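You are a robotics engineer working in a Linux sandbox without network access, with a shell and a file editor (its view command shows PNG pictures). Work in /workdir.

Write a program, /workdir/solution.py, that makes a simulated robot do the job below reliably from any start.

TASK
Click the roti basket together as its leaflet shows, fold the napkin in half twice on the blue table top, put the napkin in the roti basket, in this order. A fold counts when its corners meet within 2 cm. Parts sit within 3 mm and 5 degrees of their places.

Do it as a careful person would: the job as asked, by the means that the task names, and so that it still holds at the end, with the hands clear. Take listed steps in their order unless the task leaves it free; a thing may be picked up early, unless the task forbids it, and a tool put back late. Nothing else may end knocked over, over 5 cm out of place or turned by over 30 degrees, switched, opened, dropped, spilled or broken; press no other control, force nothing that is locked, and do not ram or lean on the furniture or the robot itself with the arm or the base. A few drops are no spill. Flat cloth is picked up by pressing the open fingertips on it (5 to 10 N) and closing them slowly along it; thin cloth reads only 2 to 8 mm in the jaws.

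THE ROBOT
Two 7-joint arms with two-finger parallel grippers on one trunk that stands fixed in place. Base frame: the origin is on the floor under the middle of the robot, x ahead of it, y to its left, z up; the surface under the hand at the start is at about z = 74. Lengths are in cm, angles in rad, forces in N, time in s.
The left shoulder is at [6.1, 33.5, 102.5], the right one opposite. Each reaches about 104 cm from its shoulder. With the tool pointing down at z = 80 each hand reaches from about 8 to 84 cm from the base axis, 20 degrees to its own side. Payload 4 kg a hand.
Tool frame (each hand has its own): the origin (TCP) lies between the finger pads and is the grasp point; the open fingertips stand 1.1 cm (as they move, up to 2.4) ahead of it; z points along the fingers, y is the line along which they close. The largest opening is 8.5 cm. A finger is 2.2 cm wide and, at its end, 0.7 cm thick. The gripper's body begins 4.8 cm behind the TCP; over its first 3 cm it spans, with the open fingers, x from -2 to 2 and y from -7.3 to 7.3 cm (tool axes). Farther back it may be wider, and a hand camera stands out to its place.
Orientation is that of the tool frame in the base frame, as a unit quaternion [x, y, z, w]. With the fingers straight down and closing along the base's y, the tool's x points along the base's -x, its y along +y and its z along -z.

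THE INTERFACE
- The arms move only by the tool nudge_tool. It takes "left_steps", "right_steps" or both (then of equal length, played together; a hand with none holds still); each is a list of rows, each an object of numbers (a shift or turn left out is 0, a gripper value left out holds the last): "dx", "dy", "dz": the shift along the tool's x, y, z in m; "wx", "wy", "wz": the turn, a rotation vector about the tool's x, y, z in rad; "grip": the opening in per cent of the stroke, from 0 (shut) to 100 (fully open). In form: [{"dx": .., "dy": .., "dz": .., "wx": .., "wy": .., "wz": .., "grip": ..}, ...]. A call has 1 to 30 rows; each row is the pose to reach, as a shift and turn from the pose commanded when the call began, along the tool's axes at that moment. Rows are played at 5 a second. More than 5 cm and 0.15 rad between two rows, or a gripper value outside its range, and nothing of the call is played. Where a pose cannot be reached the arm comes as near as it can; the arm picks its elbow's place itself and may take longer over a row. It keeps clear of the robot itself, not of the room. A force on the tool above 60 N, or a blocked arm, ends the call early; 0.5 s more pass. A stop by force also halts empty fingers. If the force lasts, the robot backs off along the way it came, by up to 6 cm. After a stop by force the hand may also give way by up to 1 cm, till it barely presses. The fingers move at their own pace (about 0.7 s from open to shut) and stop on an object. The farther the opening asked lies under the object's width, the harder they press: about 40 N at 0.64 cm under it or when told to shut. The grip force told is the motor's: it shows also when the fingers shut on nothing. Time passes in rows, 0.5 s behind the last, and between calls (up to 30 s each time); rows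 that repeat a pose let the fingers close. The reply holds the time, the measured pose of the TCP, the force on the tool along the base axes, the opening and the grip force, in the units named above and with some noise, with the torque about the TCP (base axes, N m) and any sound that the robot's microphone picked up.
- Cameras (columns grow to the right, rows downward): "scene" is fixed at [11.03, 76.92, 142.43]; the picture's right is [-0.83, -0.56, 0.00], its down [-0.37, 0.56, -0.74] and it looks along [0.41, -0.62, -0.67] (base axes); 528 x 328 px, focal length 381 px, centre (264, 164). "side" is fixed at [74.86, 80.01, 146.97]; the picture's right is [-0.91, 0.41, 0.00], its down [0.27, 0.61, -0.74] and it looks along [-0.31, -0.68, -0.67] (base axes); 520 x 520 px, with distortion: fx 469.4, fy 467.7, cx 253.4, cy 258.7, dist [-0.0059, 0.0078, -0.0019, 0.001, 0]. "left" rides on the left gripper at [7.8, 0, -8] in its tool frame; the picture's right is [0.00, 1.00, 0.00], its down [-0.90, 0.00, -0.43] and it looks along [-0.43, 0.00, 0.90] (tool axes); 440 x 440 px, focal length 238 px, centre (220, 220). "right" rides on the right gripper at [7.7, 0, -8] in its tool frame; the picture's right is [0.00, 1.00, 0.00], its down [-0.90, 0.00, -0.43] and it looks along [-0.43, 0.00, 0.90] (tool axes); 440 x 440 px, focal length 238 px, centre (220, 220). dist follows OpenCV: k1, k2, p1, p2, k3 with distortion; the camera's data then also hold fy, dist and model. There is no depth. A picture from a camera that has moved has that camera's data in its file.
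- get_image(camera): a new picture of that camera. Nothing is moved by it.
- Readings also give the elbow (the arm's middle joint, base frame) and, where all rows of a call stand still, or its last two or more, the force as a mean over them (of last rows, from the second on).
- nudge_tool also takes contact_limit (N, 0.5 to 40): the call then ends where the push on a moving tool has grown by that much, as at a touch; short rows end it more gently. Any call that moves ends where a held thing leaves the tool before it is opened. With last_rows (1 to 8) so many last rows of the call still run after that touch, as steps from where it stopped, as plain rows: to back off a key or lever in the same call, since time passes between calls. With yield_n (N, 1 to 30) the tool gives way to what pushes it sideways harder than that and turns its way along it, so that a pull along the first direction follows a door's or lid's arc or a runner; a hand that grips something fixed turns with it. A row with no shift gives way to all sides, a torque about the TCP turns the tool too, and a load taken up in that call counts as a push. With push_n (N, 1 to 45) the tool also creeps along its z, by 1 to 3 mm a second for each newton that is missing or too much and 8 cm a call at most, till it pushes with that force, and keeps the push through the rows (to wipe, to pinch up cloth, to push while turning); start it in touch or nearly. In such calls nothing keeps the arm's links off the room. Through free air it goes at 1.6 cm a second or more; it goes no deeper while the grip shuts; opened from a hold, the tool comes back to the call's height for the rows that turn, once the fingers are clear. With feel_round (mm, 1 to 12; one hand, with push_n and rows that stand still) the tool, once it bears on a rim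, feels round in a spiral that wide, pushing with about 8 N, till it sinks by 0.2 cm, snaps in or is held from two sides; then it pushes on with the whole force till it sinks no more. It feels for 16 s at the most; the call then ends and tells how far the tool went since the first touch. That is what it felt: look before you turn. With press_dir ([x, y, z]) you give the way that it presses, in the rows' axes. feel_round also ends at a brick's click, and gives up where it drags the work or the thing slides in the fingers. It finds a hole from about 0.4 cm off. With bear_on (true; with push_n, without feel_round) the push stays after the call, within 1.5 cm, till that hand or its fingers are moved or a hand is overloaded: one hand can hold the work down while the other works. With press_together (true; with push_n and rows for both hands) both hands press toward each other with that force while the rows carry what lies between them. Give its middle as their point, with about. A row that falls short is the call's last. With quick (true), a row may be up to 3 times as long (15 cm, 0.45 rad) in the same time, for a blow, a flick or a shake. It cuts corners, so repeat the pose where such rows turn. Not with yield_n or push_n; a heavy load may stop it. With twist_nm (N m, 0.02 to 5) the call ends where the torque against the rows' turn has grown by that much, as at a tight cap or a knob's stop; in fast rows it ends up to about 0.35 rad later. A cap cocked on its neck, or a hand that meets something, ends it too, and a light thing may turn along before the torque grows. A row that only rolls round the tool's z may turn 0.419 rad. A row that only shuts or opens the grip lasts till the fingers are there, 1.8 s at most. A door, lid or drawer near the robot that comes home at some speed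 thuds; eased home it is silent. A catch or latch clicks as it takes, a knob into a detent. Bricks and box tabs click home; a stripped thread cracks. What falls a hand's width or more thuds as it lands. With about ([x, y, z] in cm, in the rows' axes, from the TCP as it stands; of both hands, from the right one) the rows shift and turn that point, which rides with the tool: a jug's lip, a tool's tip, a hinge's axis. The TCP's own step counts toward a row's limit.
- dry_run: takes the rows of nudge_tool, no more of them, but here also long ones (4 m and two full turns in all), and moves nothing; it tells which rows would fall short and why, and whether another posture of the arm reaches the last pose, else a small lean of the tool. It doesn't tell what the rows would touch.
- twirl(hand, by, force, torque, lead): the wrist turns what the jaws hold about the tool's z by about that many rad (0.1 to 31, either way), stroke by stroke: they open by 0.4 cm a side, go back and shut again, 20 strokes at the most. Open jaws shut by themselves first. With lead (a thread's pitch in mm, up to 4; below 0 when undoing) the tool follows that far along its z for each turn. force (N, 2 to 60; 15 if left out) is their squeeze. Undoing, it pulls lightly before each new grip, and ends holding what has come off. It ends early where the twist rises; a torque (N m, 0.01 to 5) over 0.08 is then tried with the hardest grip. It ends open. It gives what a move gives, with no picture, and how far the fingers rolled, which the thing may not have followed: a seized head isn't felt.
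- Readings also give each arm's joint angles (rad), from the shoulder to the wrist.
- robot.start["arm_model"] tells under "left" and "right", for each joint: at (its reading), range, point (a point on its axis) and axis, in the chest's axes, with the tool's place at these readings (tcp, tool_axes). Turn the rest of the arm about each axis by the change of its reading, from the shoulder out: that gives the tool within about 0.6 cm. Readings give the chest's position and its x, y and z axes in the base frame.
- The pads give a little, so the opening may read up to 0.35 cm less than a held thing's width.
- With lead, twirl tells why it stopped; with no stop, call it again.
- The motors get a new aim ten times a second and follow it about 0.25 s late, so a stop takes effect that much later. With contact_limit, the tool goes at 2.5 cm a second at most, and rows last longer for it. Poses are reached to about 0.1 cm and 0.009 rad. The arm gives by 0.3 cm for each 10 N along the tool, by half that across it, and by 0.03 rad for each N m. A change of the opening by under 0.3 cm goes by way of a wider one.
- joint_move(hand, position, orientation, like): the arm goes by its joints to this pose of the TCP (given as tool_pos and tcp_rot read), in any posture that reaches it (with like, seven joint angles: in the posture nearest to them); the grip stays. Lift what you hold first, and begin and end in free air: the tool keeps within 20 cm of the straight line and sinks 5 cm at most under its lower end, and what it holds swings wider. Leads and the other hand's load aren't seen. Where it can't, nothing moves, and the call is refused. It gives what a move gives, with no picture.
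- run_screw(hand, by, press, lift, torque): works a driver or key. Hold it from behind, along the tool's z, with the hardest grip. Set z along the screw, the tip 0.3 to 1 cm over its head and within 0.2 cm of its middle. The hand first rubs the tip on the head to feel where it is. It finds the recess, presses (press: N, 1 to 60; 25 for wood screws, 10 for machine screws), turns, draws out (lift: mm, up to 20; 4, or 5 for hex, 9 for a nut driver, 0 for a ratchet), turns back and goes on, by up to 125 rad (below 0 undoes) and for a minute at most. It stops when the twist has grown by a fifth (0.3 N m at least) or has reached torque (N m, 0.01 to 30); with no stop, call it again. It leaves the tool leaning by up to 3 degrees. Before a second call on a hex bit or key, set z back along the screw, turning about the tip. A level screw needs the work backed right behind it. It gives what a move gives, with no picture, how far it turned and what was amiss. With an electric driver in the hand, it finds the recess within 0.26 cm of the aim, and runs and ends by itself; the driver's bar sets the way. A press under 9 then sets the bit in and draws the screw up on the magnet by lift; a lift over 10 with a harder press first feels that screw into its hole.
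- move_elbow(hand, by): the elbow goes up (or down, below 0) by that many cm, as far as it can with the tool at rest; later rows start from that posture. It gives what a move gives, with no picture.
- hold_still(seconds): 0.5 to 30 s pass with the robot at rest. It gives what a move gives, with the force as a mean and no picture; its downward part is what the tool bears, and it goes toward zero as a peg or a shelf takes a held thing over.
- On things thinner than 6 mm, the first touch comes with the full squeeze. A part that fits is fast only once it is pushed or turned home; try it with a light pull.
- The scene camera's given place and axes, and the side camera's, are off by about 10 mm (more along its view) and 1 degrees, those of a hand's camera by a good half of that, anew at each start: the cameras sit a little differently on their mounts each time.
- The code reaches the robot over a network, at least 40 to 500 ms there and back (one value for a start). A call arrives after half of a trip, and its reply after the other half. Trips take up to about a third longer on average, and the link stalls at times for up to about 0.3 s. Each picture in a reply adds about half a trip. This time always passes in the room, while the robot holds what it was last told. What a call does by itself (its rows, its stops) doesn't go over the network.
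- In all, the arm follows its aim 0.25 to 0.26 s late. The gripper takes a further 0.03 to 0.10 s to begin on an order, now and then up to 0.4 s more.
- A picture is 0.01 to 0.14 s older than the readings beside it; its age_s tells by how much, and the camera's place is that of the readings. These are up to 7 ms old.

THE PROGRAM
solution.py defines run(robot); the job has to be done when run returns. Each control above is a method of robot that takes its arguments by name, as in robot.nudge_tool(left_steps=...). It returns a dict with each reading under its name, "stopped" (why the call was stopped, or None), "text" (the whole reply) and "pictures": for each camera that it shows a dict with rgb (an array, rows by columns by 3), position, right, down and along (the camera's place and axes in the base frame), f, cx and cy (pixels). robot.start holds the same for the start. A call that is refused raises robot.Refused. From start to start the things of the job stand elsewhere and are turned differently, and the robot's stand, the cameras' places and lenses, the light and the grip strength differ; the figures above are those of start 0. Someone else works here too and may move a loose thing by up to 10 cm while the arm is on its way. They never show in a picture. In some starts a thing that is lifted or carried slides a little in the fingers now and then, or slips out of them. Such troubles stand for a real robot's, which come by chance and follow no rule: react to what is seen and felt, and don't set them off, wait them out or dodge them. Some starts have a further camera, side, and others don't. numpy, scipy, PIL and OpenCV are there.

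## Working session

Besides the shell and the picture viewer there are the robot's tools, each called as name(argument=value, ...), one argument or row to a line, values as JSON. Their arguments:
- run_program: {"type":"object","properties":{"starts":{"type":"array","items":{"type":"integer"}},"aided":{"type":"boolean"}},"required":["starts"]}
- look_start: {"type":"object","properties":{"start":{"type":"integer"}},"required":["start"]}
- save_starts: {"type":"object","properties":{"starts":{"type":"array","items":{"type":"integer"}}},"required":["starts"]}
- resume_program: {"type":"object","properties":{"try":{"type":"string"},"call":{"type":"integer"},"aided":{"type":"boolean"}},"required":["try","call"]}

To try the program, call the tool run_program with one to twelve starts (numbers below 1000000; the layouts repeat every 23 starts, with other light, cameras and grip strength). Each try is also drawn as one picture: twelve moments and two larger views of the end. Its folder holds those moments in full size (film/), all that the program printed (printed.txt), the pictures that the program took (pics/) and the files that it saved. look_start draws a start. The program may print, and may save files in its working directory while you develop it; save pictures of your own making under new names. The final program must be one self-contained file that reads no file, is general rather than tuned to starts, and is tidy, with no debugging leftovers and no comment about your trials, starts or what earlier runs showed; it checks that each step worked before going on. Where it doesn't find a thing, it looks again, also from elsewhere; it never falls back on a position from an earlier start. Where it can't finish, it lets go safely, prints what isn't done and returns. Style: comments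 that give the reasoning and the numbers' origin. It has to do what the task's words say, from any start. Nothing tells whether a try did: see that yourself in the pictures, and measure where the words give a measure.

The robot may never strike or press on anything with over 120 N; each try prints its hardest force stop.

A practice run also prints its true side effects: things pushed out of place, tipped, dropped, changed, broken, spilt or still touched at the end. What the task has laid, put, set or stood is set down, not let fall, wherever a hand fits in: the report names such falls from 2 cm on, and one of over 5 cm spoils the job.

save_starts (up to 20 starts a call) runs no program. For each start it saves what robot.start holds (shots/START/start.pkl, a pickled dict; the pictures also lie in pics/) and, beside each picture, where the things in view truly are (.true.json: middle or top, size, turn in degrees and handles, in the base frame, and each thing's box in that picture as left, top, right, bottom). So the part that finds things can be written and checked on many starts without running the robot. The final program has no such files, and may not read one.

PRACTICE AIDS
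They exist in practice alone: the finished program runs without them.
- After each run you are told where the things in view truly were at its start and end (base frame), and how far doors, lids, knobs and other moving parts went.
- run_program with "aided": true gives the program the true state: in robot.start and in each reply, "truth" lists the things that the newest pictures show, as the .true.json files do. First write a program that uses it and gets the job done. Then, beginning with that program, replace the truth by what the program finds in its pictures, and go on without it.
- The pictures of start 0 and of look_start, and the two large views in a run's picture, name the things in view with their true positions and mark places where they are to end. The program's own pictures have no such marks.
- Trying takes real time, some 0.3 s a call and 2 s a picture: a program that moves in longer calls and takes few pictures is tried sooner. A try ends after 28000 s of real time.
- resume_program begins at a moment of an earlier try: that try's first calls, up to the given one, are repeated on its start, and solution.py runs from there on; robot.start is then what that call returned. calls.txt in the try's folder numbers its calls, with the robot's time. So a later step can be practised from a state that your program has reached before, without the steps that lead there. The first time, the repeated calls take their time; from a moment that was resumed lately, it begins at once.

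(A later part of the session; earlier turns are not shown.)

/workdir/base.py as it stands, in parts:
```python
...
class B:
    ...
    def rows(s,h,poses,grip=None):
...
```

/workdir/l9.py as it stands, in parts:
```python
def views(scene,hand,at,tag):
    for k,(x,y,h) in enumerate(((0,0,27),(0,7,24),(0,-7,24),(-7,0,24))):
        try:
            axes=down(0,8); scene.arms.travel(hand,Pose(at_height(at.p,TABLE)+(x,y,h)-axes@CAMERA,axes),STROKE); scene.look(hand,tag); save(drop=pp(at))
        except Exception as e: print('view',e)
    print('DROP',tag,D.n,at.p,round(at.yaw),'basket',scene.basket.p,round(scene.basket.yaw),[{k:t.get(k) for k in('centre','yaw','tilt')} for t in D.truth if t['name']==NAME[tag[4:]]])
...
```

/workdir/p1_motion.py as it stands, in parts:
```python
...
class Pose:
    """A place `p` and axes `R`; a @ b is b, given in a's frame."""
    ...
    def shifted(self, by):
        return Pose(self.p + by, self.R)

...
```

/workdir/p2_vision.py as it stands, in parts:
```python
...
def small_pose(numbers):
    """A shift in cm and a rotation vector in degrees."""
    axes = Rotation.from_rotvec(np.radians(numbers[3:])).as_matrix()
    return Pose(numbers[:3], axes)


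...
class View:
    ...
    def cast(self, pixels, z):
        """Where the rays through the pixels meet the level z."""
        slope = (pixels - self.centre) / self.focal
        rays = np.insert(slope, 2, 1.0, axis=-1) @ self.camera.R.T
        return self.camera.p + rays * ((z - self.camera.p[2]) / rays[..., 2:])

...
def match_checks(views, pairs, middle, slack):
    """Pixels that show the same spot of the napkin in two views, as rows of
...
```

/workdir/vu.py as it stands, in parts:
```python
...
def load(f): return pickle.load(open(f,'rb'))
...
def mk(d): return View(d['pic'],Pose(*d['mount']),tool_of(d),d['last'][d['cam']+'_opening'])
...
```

View /workdir/v.png

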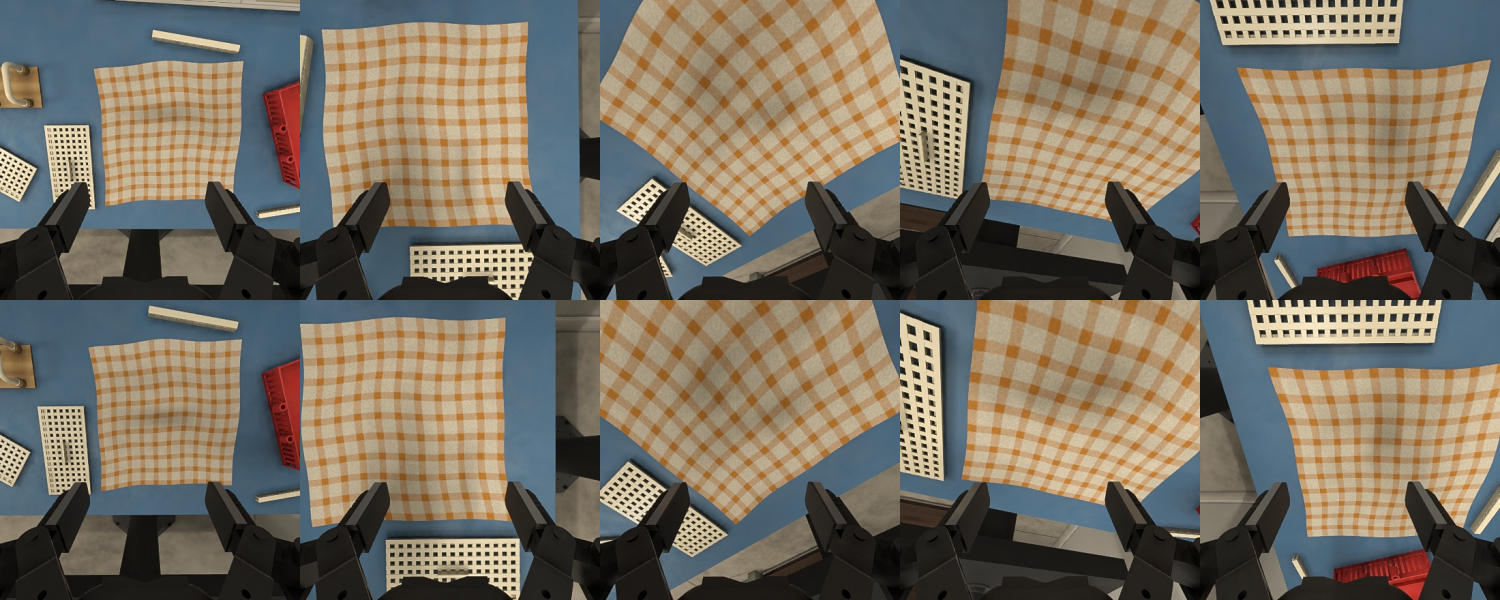

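```bash
cd /workdir && cat > t58.py <<'EOF'
from vu import *
def ana(fs,tag):
    ds=[load(f) for f in fs]; views=[mk(d) for d in ds]; middle=Pose(*ds[0]['loose']['napkin'][0]).p
    pairs=list(itertools.combinations(range(5),2)); f0=views[0].focal
    def misses(n,w=0.03):
        ends=np.zeros((2,len(rows),3))
        for k,v in enumerate(views):
            v.camera=v.told@small_pose(n[:6]); v.focal=f0*(1+0.01*n[6]) if len(n)>6 else f0
            if len(n)>7: v.camera=v.camera.shifted([*n[7+2*k:9+2*k],0])
            for e in(0,1):
                own=rows[:,e]==k; ends[e,own]=v.cast(rows[own,2+2*e:4+2*e],middle[2])
        return np.r_[(ends[0]-ends[1])[:,:2].ravel(),w*n]
    n=np.zeros(6); rows=np.zeros((0,6)); alike=[(i,j) for i,j in pairs if views[i].told.R[:,0]@views[j].told.R[:,0]>.3]
    for some,slack in((alike,14),(pairs,12),(pairs,6),(pairs,3)):
        misses(n); rows=match_checks(views,some,middle,slack); n=least_squares(misses,n,loss='cauchy',f_scale=.3 if slack>10 else .03).x
    r=misses(n)[:-6].reshape(-1,2); out=f"{tag} n {len(rows)} in.04 {np.mean(abs(r)<.04):.2f} in.08 {np.mean(abs(r)<.08):.2f} mount {n}"
    n1=least_squares(misses,np.r_[n,0],loss='cauchy',f_scale=.03).x; out+=f" | f {n1[6]:.2f} {np.mean(abs(misses(n1)[:-7])<.04):.2f}"
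    n2=least_squares(lambda x:np.r_[misses(np.r_[n,0,x]),x],np.zeros(10),loss='cauchy',f_scale=.03).x; out+=f" | offs {n2.round(2)} {np.mean(abs(misses(np.r_[n,0,n2])[:-17])<.04):.2f}"
    print(out,[round(d['pic'].get('age_s',0),2) for d in ds],flush=True)
for s in sys.argv[1:]:
    fs=sorted(glob.glob(f'runs/052_start{s}/*calibrate*.pkl'))
    for k in range(0,len(fs),5): ana(fs[k:k+5],f'{s}{fs[k][-5]}')
EOF
(python t58.py 400 405 401 > /tmp/a.txt 2>&1 & python t58.py 409 402 404 > /tmp/b.txt 2>&1; wait); cat /tmp/a.txt /tmp/b.txt | sed 's/  */ /g'
```

```text
400l n 1116 in.04 0.51 in.08 0.73 mount [ 0.22 0.02 -0.06 -0.08 0.11 0.24] | f 2.77 0.63 | offs [-0.01 0.02 -0.01 -0.14 0. -0.01 -0. 0.04 0.03 -0.04] 0.80 [0.14, 0.13, 0.11, 0.11, 0.14]
400l n 1079 in.04 0.59 in.08 0.88 mount [ 0.16 0.14 -0.37 0.24 0.14 0.33] | f -2.23 0.67 | offs [-0. 0.01 -0.02 -0.08 0.02 0.01 -0.03 0.01 0.03 -0.01] 0.95 [0.11, 0.12, 0.13, 0.13, 0.11]
405l n 1154 in.04 0.64 in.08 0.77 mount [ 0.03 -0.11 -1.11 -0.53 -0.27 0.39] | f -0.01 0.64 | offs [-0.01 0. -0. -0.01 0.01 0.08 -0.01 -0.02 0.01 0.12] 0.89 [0.13, 0.1, 0.11, 0.11, 0.12]
405l n 1100 in.04 0.73 in.08 0.97 mount [ 0.01 0.06 -1.03 -0.22 -0.19 0.56] | f -0.79 0.74 | offs [-0.01 -0. 0.01 -0.04 0. 0.03 -0.02 -0.02 0.02 0.03] 0.97 [0.13, 0.13, 0.1, 0.1, 0.13]
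405r n 1190 in.04 0.92 in.08 1.00 mount [-0.07 0.03 -0.67 0.09 0.27 0.32] | f -0.76 0.93 | offs [ 0. -0. -0.01 0. 0. -0.02 0.01 0.01 -0.01 0.01] 0.97 [0.11, 0.12, 0.13, 0.12, 0.11]
401l n 1072 in.04 0.76 in.08 0.99 mount [-0.14 0.3 -0.1 -0.02 -0.34 -0.51] | f 0.28 0.76 | offs [ 0. -0.01 0.01 0.01 -0.01 -0. 0.01 -0.05 -0.03 0.02] 0.98 [0.11, 0.11, 0.13, 0.12, 0.12]
401r n 1063 in.04 0.98 in.08 1.00 mount [ 0.5 -0.14 0.33 -0.09 -0.11 -0.44] | f 0.26 0.98 | offs [ 0. -0. -0.01 -0.01 0.01 -0. 0.01 0.01 -0.01 0. ] 0.99 [0.11, 0.12, 0.13, 0.11, 0.12]
409l n 1172 in.04 0.58 in.08 0.80 mount [ 0.11 -0.62 -0.78 -0.11 -0.4 0. ] | f -0.04 0.58 | offs [-0.03 0. 0.06 -0.03 -0.05 0.01 0. 0.01 0.06 0. ] 0.92 [0.12, 0.12, 0.1, 0.1, 0.12]
409l n 1005 in.04 0.69 in.08 0.94 mount [ 0.17 -0.51 -0.63 0.14 -0.46 0.42] | f -1.41 0.71 | offs [ 0.01 0.01 -0.01 -0.02 0.01 0.01 -0.01 0.01 0.06 -0.01] 0.92 [0.11, 0.09, 0.1, 0.11, 0.09]
409r n 1086 in.04 0.91 in.08 1.00 mount [ 0.63 -0.12 -0.46 0.15 -0.06 0.63] | f -0.04 0.91 | offs [ 0. 0. 0.01 -0.01 -0.01 0.02 0.01 -0.02 -0.01 0.01] 0.99 [0.11, 0.11, 0.12, 0.12, 0.09]
402l n 1125 in.04 0.79 in.08 0.99 mount [-0.9 -0.19 -0.45 -0.43 0.64 0.08] | f -0.83 0.81 | offs [ 0. 0.01 -0.01 -0.06 0. 0.01 -0.01 0.01 0.01 -0.02] 0.98 [0.09, 0.09, 0.09, 0.09, 0.1]
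402r n 1141 in.04 0.95 in.08 0.99 mount [-0.21 0.46 -0.95 0.21 0.55 -0.5 ] | f 0.09 0.96 | offs [-0.01 0. 0.01 0.01 -0.01 -0.01 0. 0.01 0. -0.02] 0.98 [0.11, 0.11, 0.1, 0.11, 0.09]
404l n 991 in.04 0.90 in.08 1.00 mount [-0.24 -0.12 -0.5 0.03 0.28 -0.09] | f -0.33 0.92 | offs [ 0. 0.01 -0.01 -0.03 -0. 0.02 0. -0. 0.01 -0. ] 0.99 [0.04, 0.03, 0.02, 0.02, 0.03]
404r n 1098 in.04 0.99 in.08 1.00 mount [ 0.35 -0.39 -0.76 -0.12 0.34 -0.33] | f 0.00 0.99 | offs [ 0. -0. -0.01 0. 0. -0. -0. 0. 0. 0. ] 0.99 [0.03, 0.02, 0.05, 0.05, 0.05]
```

```bash
cd /workdir && ls && wc -l p*.py && cat build.sh && cat m1.py && cat l10.py && cat S F L
```

```text
F
L
S
_m.py
a.png
a1.py
a2.py
bak1
base.py
build.sh
c1.py
c10.py
c11.py
c12.py
c13.py
c14.py
c15.py
c16.py
c17.py
c2.py
c3.py
c4.py
c5.py
c6.py
c7.py
c8.py
c9.py
cal.py
caltest.py
cbase.py
cl.py
crop.py
dev.py
dev2.py
ed.py
l1.py
l10.py
l2.py
l3.py
l4.py
l5.py
l6.py
l7.py
l8.py
l9.py
lab.py
last.sh
lg.py
m1.py
m_a.txt
m_b.txt
mm.py
mock.py
mocka.py
mockb.py
mont.py
nl.py
o1.txt
o2.txt
old
p1_motion.py
p2_old.py.txt
p2_vision.py
p3_scene.py
p4_basket.py
p5_cloth.py
p5_old.txt
p6_main.py
pics
pin.py
q22.txt
q7.txt
r8.py
r9.py
runs
shots
solution.py
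start0
t1.py
t2.py
t20.py
t21.py
t22.py
t23.py
t24.py
t25.py
t26.py
t3.py
t30.py
t4.py
t40.py
t41.py
t42.py
t43.py
t5.py
t50.py
t51.py
t52.py
t53.py
t54.py
t55.py
t56.py
t57.py
t58.py
t6.py
tab.py
tmp.png
tmp_grid.png
tmp_handle.png
tmp_trim.png
tr.py
trm.py
v
v.png
vt.py
vu.py
  312 p1_motion.py
  499 p2_vision.py
  286 p3_scene.py
  553 p4_basket.py
  244 p5_cloth.py
   47 p6_main.py
   15 pin.py
 1956 total
#!/bin/sh
# build.sh [dev main]: without arguments the final program
cd /workdir
if [ -n "$1" ]; then cat p1_*.py p2_*.py p3_*.py p4_*.py $(ls p5_*.py 2>/dev/null) p6_*.py dev2.py $1 > solution.py
else cat p[1-6]_*.py | grep -v '#DEV' > solution.py; fi
python -c "compile(open('solution.py').read(),'s','exec')" && wc -l solution.py
def final(scene):
    T={}
    for cam in('scene','left','right'):
        r=scene.arms.robot.get_image(camera=cam)
        for t in r.get('truth') or []:
            if 'centre' in t: T[t['name'],tuple(t['centre'])]=t
    B=[t for t in T.values() if t['name']=='roti basket']
    for part in(GRIDS,TRIMS,HANDLES):
        for t in T.values():
            if B and t['name']==NAME[part.shape.name]:
                e=min(((tpose(B[0])@seat).inverse()@tpose(t) for seat in part.seats),key=lambda e:np.linalg.norm(e.p)); print('FINAL',part.shape.name,e.p,round(wrap(e.yaw,180)),t['tilt'])
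def run(robot):
    start_log(); scene=Scene(Arms(robot)); A,F=Assembly(scene),Folding(scene)
    for st in (scene.first_look,lambda:A.install(GRIDS),lambda:A.install(TRIMS),lambda:A.move_basket(places(scene)[1]),lambda:A.install(HANDLES),lambda:(F.fold(places(scene)[0]),F.put_in())):
        try: st()
        except Exception as e:
            traceback.print_exc(file=sys.stdout); print('FAIL',e)
            try: withdraw(scene)
            except Exception: traceback.print_exc(file=sys.stdout)
    withdraw(scene); nap(F,'end'); final(scene); print('DONE',scene.arms.reply['t'])
D.drops={}; D.seatdrop={}
def holder_hand(a): return min(HANDS,key=lambda h:a.opening(h))
@hook(Assembly,'lowered')
def _(old,s,part,hold,tools):
    w=old(s,part,hold,tools); a=s.arms
    if D.drops.get(part.shape,0)>0 and (D.rng.random()<0.6 or len(s.scene.seated)%2) and sys._getframe(3).f_locals['plan'].seat:
        D.drops[part.shape]-=1; hand=holder_hand(a); fr=D.rng.uniform(0.05 if part is HANDLES else 0.55,1.1)
        if fr>1.03: D.seatdrop[part.shape]=1; return w
        k=max(1,min(len(w)-1,int(fr*len(w)))); print('FORCED',part.shape.name,round(fr,2))
        a.go(hand,*w[:k]); a.move(hand,*w[k:k+2],grip=3.5); a.grip([hand],0); raise Mishap('forced slip')
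    return w
def SEAT(old,s,hand,part,tool,over,out,attempt):
    if D.seatdrop.pop(part.shape,0):
        print('FORCED at seat',part.shape.name); s.arms.move(hand,tool.shifted(over-0.3*UP)); s.arms.grip([hand],3.5); s.arms.go(hand,s.arms.pose(hand).shifted(3*UP)); s.arms.grip([hand],0); raise Mishap('forced slip')
    return old(s,hand,part,tool,over,out,attempt)
_run=run
def run(robot):
    D.rng=np.random.default_rng(int(os.getcwd().split('start')[-1].split('_')[0])); D.drops={GRID:1,TRIM:1,HANDLE:1}
    _run(robot)
#!/bin/sh
# S RUN [starts]: cloth summary
r=$1; shift; [ -z "$1" ] && set -- $(ls -d runs/${r}_start* | sed 's/.*start//' | sort -n)
for s in "$@"; do echo "# $s $(grep -h '^VAR' runs/${r}_start$s/log.txt | tr -d "'{}") $(grep -h '^NAP pinch' runs/${r}_start$s/log.txt | head -1 | sed 's/.*top/top/; s/\(d \[[ 0-9.]\{11\}\).*op/\1] op/')"; grep -h '^FAIL\|^ST\|^TR\|looking again' runs/${r}_start$s/log.txt | sed 's/ z \[.*\] / /; s/ op .*//; s/  */ /g' | cut -c1-100; done
#!/bin/sh
# F RUN starts: recovery summary
r=$1; shift; [ -z "$1" ] && set -- $(ls -d runs/${r}_start* | sed 's/.*start//' | sort -n)
for s in "$@"; do echo "# $s"; grep -h '^FAIL\|^FORCED\|looking again\|^== lying\|fallen3\|RES.*NO\|felt\|^Stopped' runs/${r}_start$s/log.txt | sed 's/np.float64//g; s/; looking again//; s/  */ /g' | cut -c1-${W:-120} | head -${N:-30}; done
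#!/bin/sh
r=$1; shift
for s in "$@"; do echo "#### $s"; sed 's/np.float64//g; s/stopped in row/S/; s/ \[\]$//' runs/${r}_start$s/log.txt | grep -v '^  File\|^    [a-z~^]\|^Trace' | cut -c1-${W:-170}; done
```

```bash
cd /workdir && cat p1_motion.py p6_main.py
```

```text
import itertools
from collections import namedtuple

import cv2
import numpy as np
from scipy.optimize import least_squares
from scipy.spatial.transform import Rotation

HANDS = ("left", "right")
UP = np.array([0.0, 0.0, 1.0])
TABLE = 74.0            # height of the table top, from the task sheet
TIP = 2.42              # nearly shut fingertips ahead of the TCP, by touch
STROKE = 8.53           # opening at grip 100
ROW_SHIFT = 4.5         # a row may shift 5 cm and turn 0.15 rad
ROW_TURN = 0.14
REACH = 72.0            # shoulder to wrist: 73.5 stretched, less a reserve
CAMERA = np.array([7.7, 0, -8])     # a hand's camera in the tool's frame,
SIGHT = np.array([-0.43, 0, 0.9])   # and the way it looks
CRUISE = 91.0           # the open fingers then clear the basket's handles


class Trouble(Exception):
    """A step did not work."""


class Mishap(Trouble):
    """A thing is not where it was thought to be; a new look may mend that."""


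# ------------------------------------------------------------------ geometry

def unit(v):
    return np.asarray(v, float) / np.linalg.norm(v)


def heading(degrees):
    a = np.radians(degrees)
    return np.array([np.cos(a), np.sin(a), 0.0])


def azimuth(v):
    return np.degrees(np.arctan2(v[1], v[0]))


def wrap(degrees, period=360.0):
    return (degrees + period / 2) % period - period / 2


def turn(axis, degrees):
    return Rotation.from_rotvec(unit(axis) * np.radians(degrees)).as_matrix()


def at_height(p, z):
    return np.array([p[0], p[1], z])


def down(side, lean=0.0, toward=None):
    """Tool axes with the fingers down and the camera on the azimuth `side`.

    The fingers then swing by `lean` degrees to the azimuth `toward`, which is
    the camera's side if left out."""
    x = heading(side)
    axes = np.column_stack([x, np.cross(-UP, x), -UP])
    way = x if toward is None else heading(toward)
    return turn(np.cross(way, UP), lean) @ axes


class Pose:
    """A place `p` and axes `R`; a @ b is b, given in a's frame."""

    def __init__(self, p, R):
        self.p, self.R = np.array(p, float), np.array(R, float)

    def __matmul__(self, other):
        return Pose(self.point(other.p), self.R @ other.R)

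    def point(self, local):
        return self.p + np.asarray(local, float) @ self.R.T

    def local(self, point):
        return (np.asarray(point, float) - self.p) @ self.R

    def inverse(self):
        return Pose(-self.p @ self.R, self.R.T)

    def shifted(self, by):
        return Pose(self.p + by, self.R)

    def backed(self, cm):
        return self.shifted(-cm * self.R[:, 2])

    @property
    def yaw(self):
        return azimuth(self.R[:, 0])


class Rough(Pose):
    """The pose of a part that has fallen; it is known to a few mm only."""


def flat(x, y, yaw, z=TABLE):
    return Pose([x, y, z], turn(UP, yaw))


def tip_ahead(opening):
    """The fingertips draw back as the fingers open (measured by touch)."""
    return np.interp(opening, [1.7, 3.0, 5.1, 7.3, STROKE], [TIP, 2.35, 2.06, 1.54, 1.08])


def tips_at(point, axes):
    return Pose(point, axes).backed(TIP)


def between(a, b, step=ROW_SHIFT, extra_turns=0, rows=1):
    """Poses on the straight way from a to b. The tool's z swings the short
    way; the roll about it can take whole turns more or less."""
    normal = np.cross(a.R[:, 2], b.R[:, 2])
    sine = np.linalg.norm(normal)
    swing = normal / max(sine, 1e-9) * np.arctan2(sine, a.R[:, 2] @ b.R[:, 2])
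    swung = Rotation.from_rotvec(swing).as_matrix() @ a.R
    roll = Rotation.from_matrix(swung.T @ b.R).as_rotvec()[2]
    roll += 2 * np.pi * extra_turns
    count = max(rows, np.linalg.norm(b.p - a.p) / step,
                np.hypot(np.linalg.norm(swing), roll) / ROW_TURN)
    count = int(np.ceil(count))
    return [Pose(a.p + (b.p - a.p) * f,
                 Rotation.from_rotvec(swing * f).as_matrix() @ a.R
                 @ Rotation.from_rotvec([0, 0, roll * f]).as_matrix())
            for f in np.arange(1, count + 1) / count]


# ---------------------------------------------------------------------- arms

class Arms:
    """Moves the hands to poses in the base frame."""

    def __init__(self, robot):
        self.robot = robot
        self.reply = robot.start
        self.snaps = 0      # how many times a part was heard to snap in
        self.aim = {hand: self.pose(hand) for hand in HANDS}
        self.shoulder, self.roll_sign = {}, {}
        for hand in HANDS:
            model = robot.start["arm_model"][hand]
            joint = np.array(model["point"])
            self.shoulder[hand] = joint[1] + robot.start["chest position"]
            self.upper_arm = np.linalg.norm(joint[3] - joint[1])
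            self.forearm = np.linalg.norm(joint[5] - joint[3])
            self.hand_length = np.linalg.norm(model["tcp"] - joint[5])
            # The right arm counts its last joint the other way round.
            self.roll_sign[hand] = np.sign(np.dot(model["axis"][6], -UP))

    def pose(self, hand):
        axes = Rotation.from_quat(self.reply[hand + "_tcp_rot"]).as_matrix()
        return Pose(self.reply[hand + "_tool_pos"], axes)

    def opening(self, hand):
        return self.reply[hand + "_opening"]

    def posture(self, hand, pose):
        """Shoulder-to-wrist distance, wrist bend and wrist roll (degrees) of
        the arm at this pose, with the elbow straight up."""
        wrist = pose.backed(self.hand_length).p
        span = np.linalg.norm(wrist - self.shoulder[hand])
        along = (wrist - self.shoulder[hand]) / span
        a, b = self.upper_arm, self.forearm
        d = np.clip(span, a - b + 0.1, a + b - 0.1)
        foot = (a * a - b * b + d * d) / (2 * d)
        rise = unit(UP - along * along[2]) * np.sqrt(a * a - foot * foot)
        fore = unit((d - foot) * along - rise) @ pose.R
        return span, np.degrees(np.arccos(fore[2])), -azimuth(fore)

    def strain(self, hand, pose):
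        """Near 0 for an easy pose, over 1 for one at the arm's limits."""
        span, bend, roll = self.posture(hand, pose)
        # The elbow folds to 24 cm, the wrist bends 117 and rolls 175 degrees;
        # past 150 the arm swings its elbow far out to spare the wrist.
        # A nearly straight wrist has to spin fast for a small move.
        return max((span - REACH + 6) / 6, (31 - span) / 5, (bend - 102) / 12,
                   (25 - bend) / 18, (abs(roll) - 110) / 45, 0.0)

    def unwind(self, hand, pose):
        """Goes by the joints to a pose in free air, ending elbow up."""
        span, bend, roll = self.posture(hand, pose)
        way = azimuth(pose.backed(self.hand_length).p - self.shoulder[hand])
        sign = self.roll_sign[hand]
        like = np.radians([-sign * way, 35, 0, 75, 0, bend, sign * roll])
        self.reply = self.robot.joint_move(
            hand=hand, position=pose.p.tolist(), like=like.tolist(),
            orientation=Rotation.from_matrix(pose.R).as_quat().tolist())
        self.aim[hand] = self.pose(hand)

    def route(self, hand, goals, step=ROW_SHIFT):
        """Poses through the goals, rolling the way that the wrist can go."""
        here = self.pose(hand)
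        joint = self.reply[hand + "_joint angles"][6] * self.roll_sign[hand]
        roll = np.degrees(joint)
        roll += wrap(self.posture(hand, here)[2] - roll)
        poses = []
        for goal in goals:
            for pose in between(here, goal):
                roll += wrap(self.posture(hand, pose)[2] - roll)
            # A little overwinding is better than a whole turn on a short way.
            turns = -round(roll / 360) if abs(roll) > 190 else 0
            poses += between(here, goal, step, turns)
            here, roll = goal, roll + 360 * turns
        return poses

    def nudge(self, **arguments):
        self.reply = self.robot.nudge_tool(**arguments)
        self.aim = {hand: self.pose(hand) for hand in HANDS}
        self.snaps += any("heard" in line and "snap" in line
                          for line in self.reply["text"].splitlines())

    def play(self, paths, grip=None, **options):
        """Runs the hands through lists of poses of equal length. Returns
        whether they got to the end."""
        count = len(next(iter(paths.values())))
        done = 0
        while done < count:
            # 21 rows turn less than half a turn, so no rotation vector flips.
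            batch = min(21, count - done)
            starts = {hand: self.aim[hand] for hand in paths}
            lead = max(len(between(starts[h], paths[h][done])) for h in paths)
            if lead > 1:
                batch = 1
            steps, ends = {}, {}
            for hand, start in starts.items():
                poses = between(start, paths[hand][done], rows=lead)
                poses = (poses + paths[hand][done + 1:done + batch])[:21]
                steps[hand + "_steps"] = [self.row(start, pose, grip)
                                          for pose in poses]
                ends[hand] = poses[-1]
            self.nudge(**steps, **options)
            if self.reply["stopped"] or "out of reach" in self.reply["text"]:
                return False
            # Rows count from the commanded pose, which each move misses anew
            # by about 0.05 cm. So the readings correct it only by a quarter.
            for hand, end in ends.items():
                told = self.pose(hand)
                if np.linalg.norm(told.p - end.p) < 0.25 and "push_n" not in options:
                    self.aim[hand] = between(end, told, rows=4)[0]
            done += batch if lead <= 21 else 0
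        return True

    @staticmethod
    def row(start, pose, grip):
        step = start.inverse() @ pose
        numbers = [*step.p / 100, *Rotation.from_matrix(step.R).as_rotvec()]
        row = dict(zip(("dx", "dy", "dz", "wx", "wy", "wz"), map(float, numbers)))
        if grip is not None:
            row["grip"] = float(min(100, 100 * grip / STROKE))
        return row

    def move(self, hand, *goals, step=ROW_SHIFT, **options):
        return self.play({hand: self.route(hand, goals, step)}, **options)

    def move_both(self, goals, step=ROW_SHIFT, **options):
        """Straight to the goals, all hands in the same time."""
        rows = max(len(between(self.pose(h), g, step)) for h, g in goals.items())
        return self.play({h: between(self.pose(h), g, step, rows=rows)
                          for h, g in goals.items()}, **options)

    def grip(self, hands, opening):
        row = {"grip": float(min(100, 100 * opening / STROKE))}
        aim = self.aim
        self.nudge(**{hand + "_steps": [row] for hand in hands})
        if not self.reply["stopped"]:
            self.aim = aim

    def go(self, hand, *goals, **options):
        """A move through free air, which has to succeed."""
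        if not self.move(hand, *goals, **options):
            self.fail(hand)

    def fail(self, hand):
        why = self.reply["stopped"] or "the pose is out of reach"
        if "left the tool" in why:
            raise Mishap("it slipped out of the fingers")
        raise Trouble(f"the {hand} hand did not get there: {why}")

    def let_go(self, hand, gape):
        self.grip([hand], gape)
        self.go(hand, self.pose(hand).backed(4.5), step=1.5)

    def put_down(self, hand):
        """Lowers whatever the hand may still hold till it touches, and lets go."""
        if self.opening(hand) < STROKE - 0.5:
            if self.reply[hand + "_grasp_force"] > 10 and self.opening(hand) > 0.1:
                tool = self.pose(hand)
                self.move(hand, Pose(at_height(tool.p, TABLE), tool.R), step=0.4, contact_limit=2)
            self.let_go(hand, np.clip(self.opening(hand) + 1.2, 2.4, STROKE))

    def travel(self, hand, goal, grip=None):
        """To a pose by way of the air above the things. The hand backs along
        its fingers, or rises and rights itself if that is easier on the arm."""
        def raised(pose):
            if pose.p[2] >= CRUISE:
                return pose
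            return min(pose.backed((pose.p[2] - CRUISE) / pose.R[2, 2]),
                       Pose(at_height(pose.p, CRUISE), down(pose.yaw)),
                       key=lambda way: max(0.85, self.strain(hand, way)))

        there = self.move(hand, raised(self.pose(hand)), raised(goal), goal, grip=grip)
        if self.reply["stopped"]:
            self.fail(hand)
        # The arm may have drifted into a posture that doesn't reach the goal,
        # or flipped its shoulder over, whose first joint then soon runs out.
        if not there or self.reply[hand + "_joint angles"][1] < -0.4:
            self.go(hand, raised(self.pose(hand)))
            self.unwind(hand, raised(goal).backed(5))
            self.go(hand, goal, grip=grip)


# ----------------------------------------------------------------------- job

BASKET_YAW = 40


def places(scene):
    """Where the middle of the napkin's first crease is to lie: near the table's
    edge and clear of the holder. And the basket's place: beside the flat
    napkin, in line with the way that the folded one is drawn."""
    napkin = scene.loose[NAPKIN][0]
    x = max(39, scene.near_edge + 6.5)
    y = min(8 - 0.8 * (x - 39), scene.loose[HOLDER][0].p[1] - 19)
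    basket_y = min(y - 34, napkin.point(NAPKIN.box)[:, 1].min() - 16)
    return np.array([x, y, TABLE]), flat(x + 0.34 * (y - basket_y), basket_y, BASKET_YAW)


def withdraw(scene):
    """Sets down whatever the hands hold, and takes them clear."""
    arms = scene.arms
    for hand in HANDS:
        try:
            arms.put_down(hand)
            if scene.right_end is not None:
                scene.park(hand)
        except (Trouble, arms.robot.Refused) as trouble:
            print(trouble)


def run(robot):
    scene = Scene(Arms(robot))
    assembly, folding = Assembly(scene), Folding(scene)
    steps = [("finding the things", scene.first_look),
             ("the grids", lambda: assembly.install(GRIDS)),
             ("the trims", lambda: assembly.install(TRIMS)),
             ("setting the basket ready", lambda: assembly.move_basket(places(scene)[1])),
             ("the handles", lambda: assembly.install(HANDLES)),
             ("folding the napkin", lambda: folding.fold(places(scene)[0])),
             ("putting the napkin in the basket", folding.put_in)]
    try:
        while steps:
            steps[0][1]()
            steps.pop(0)
    except (Trouble, robot.Refused) as trouble:
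        print(f"Stopped, as {trouble}. Not done: {', '.join(name for name, _ in steps)}.")
    withdraw(scene)
```

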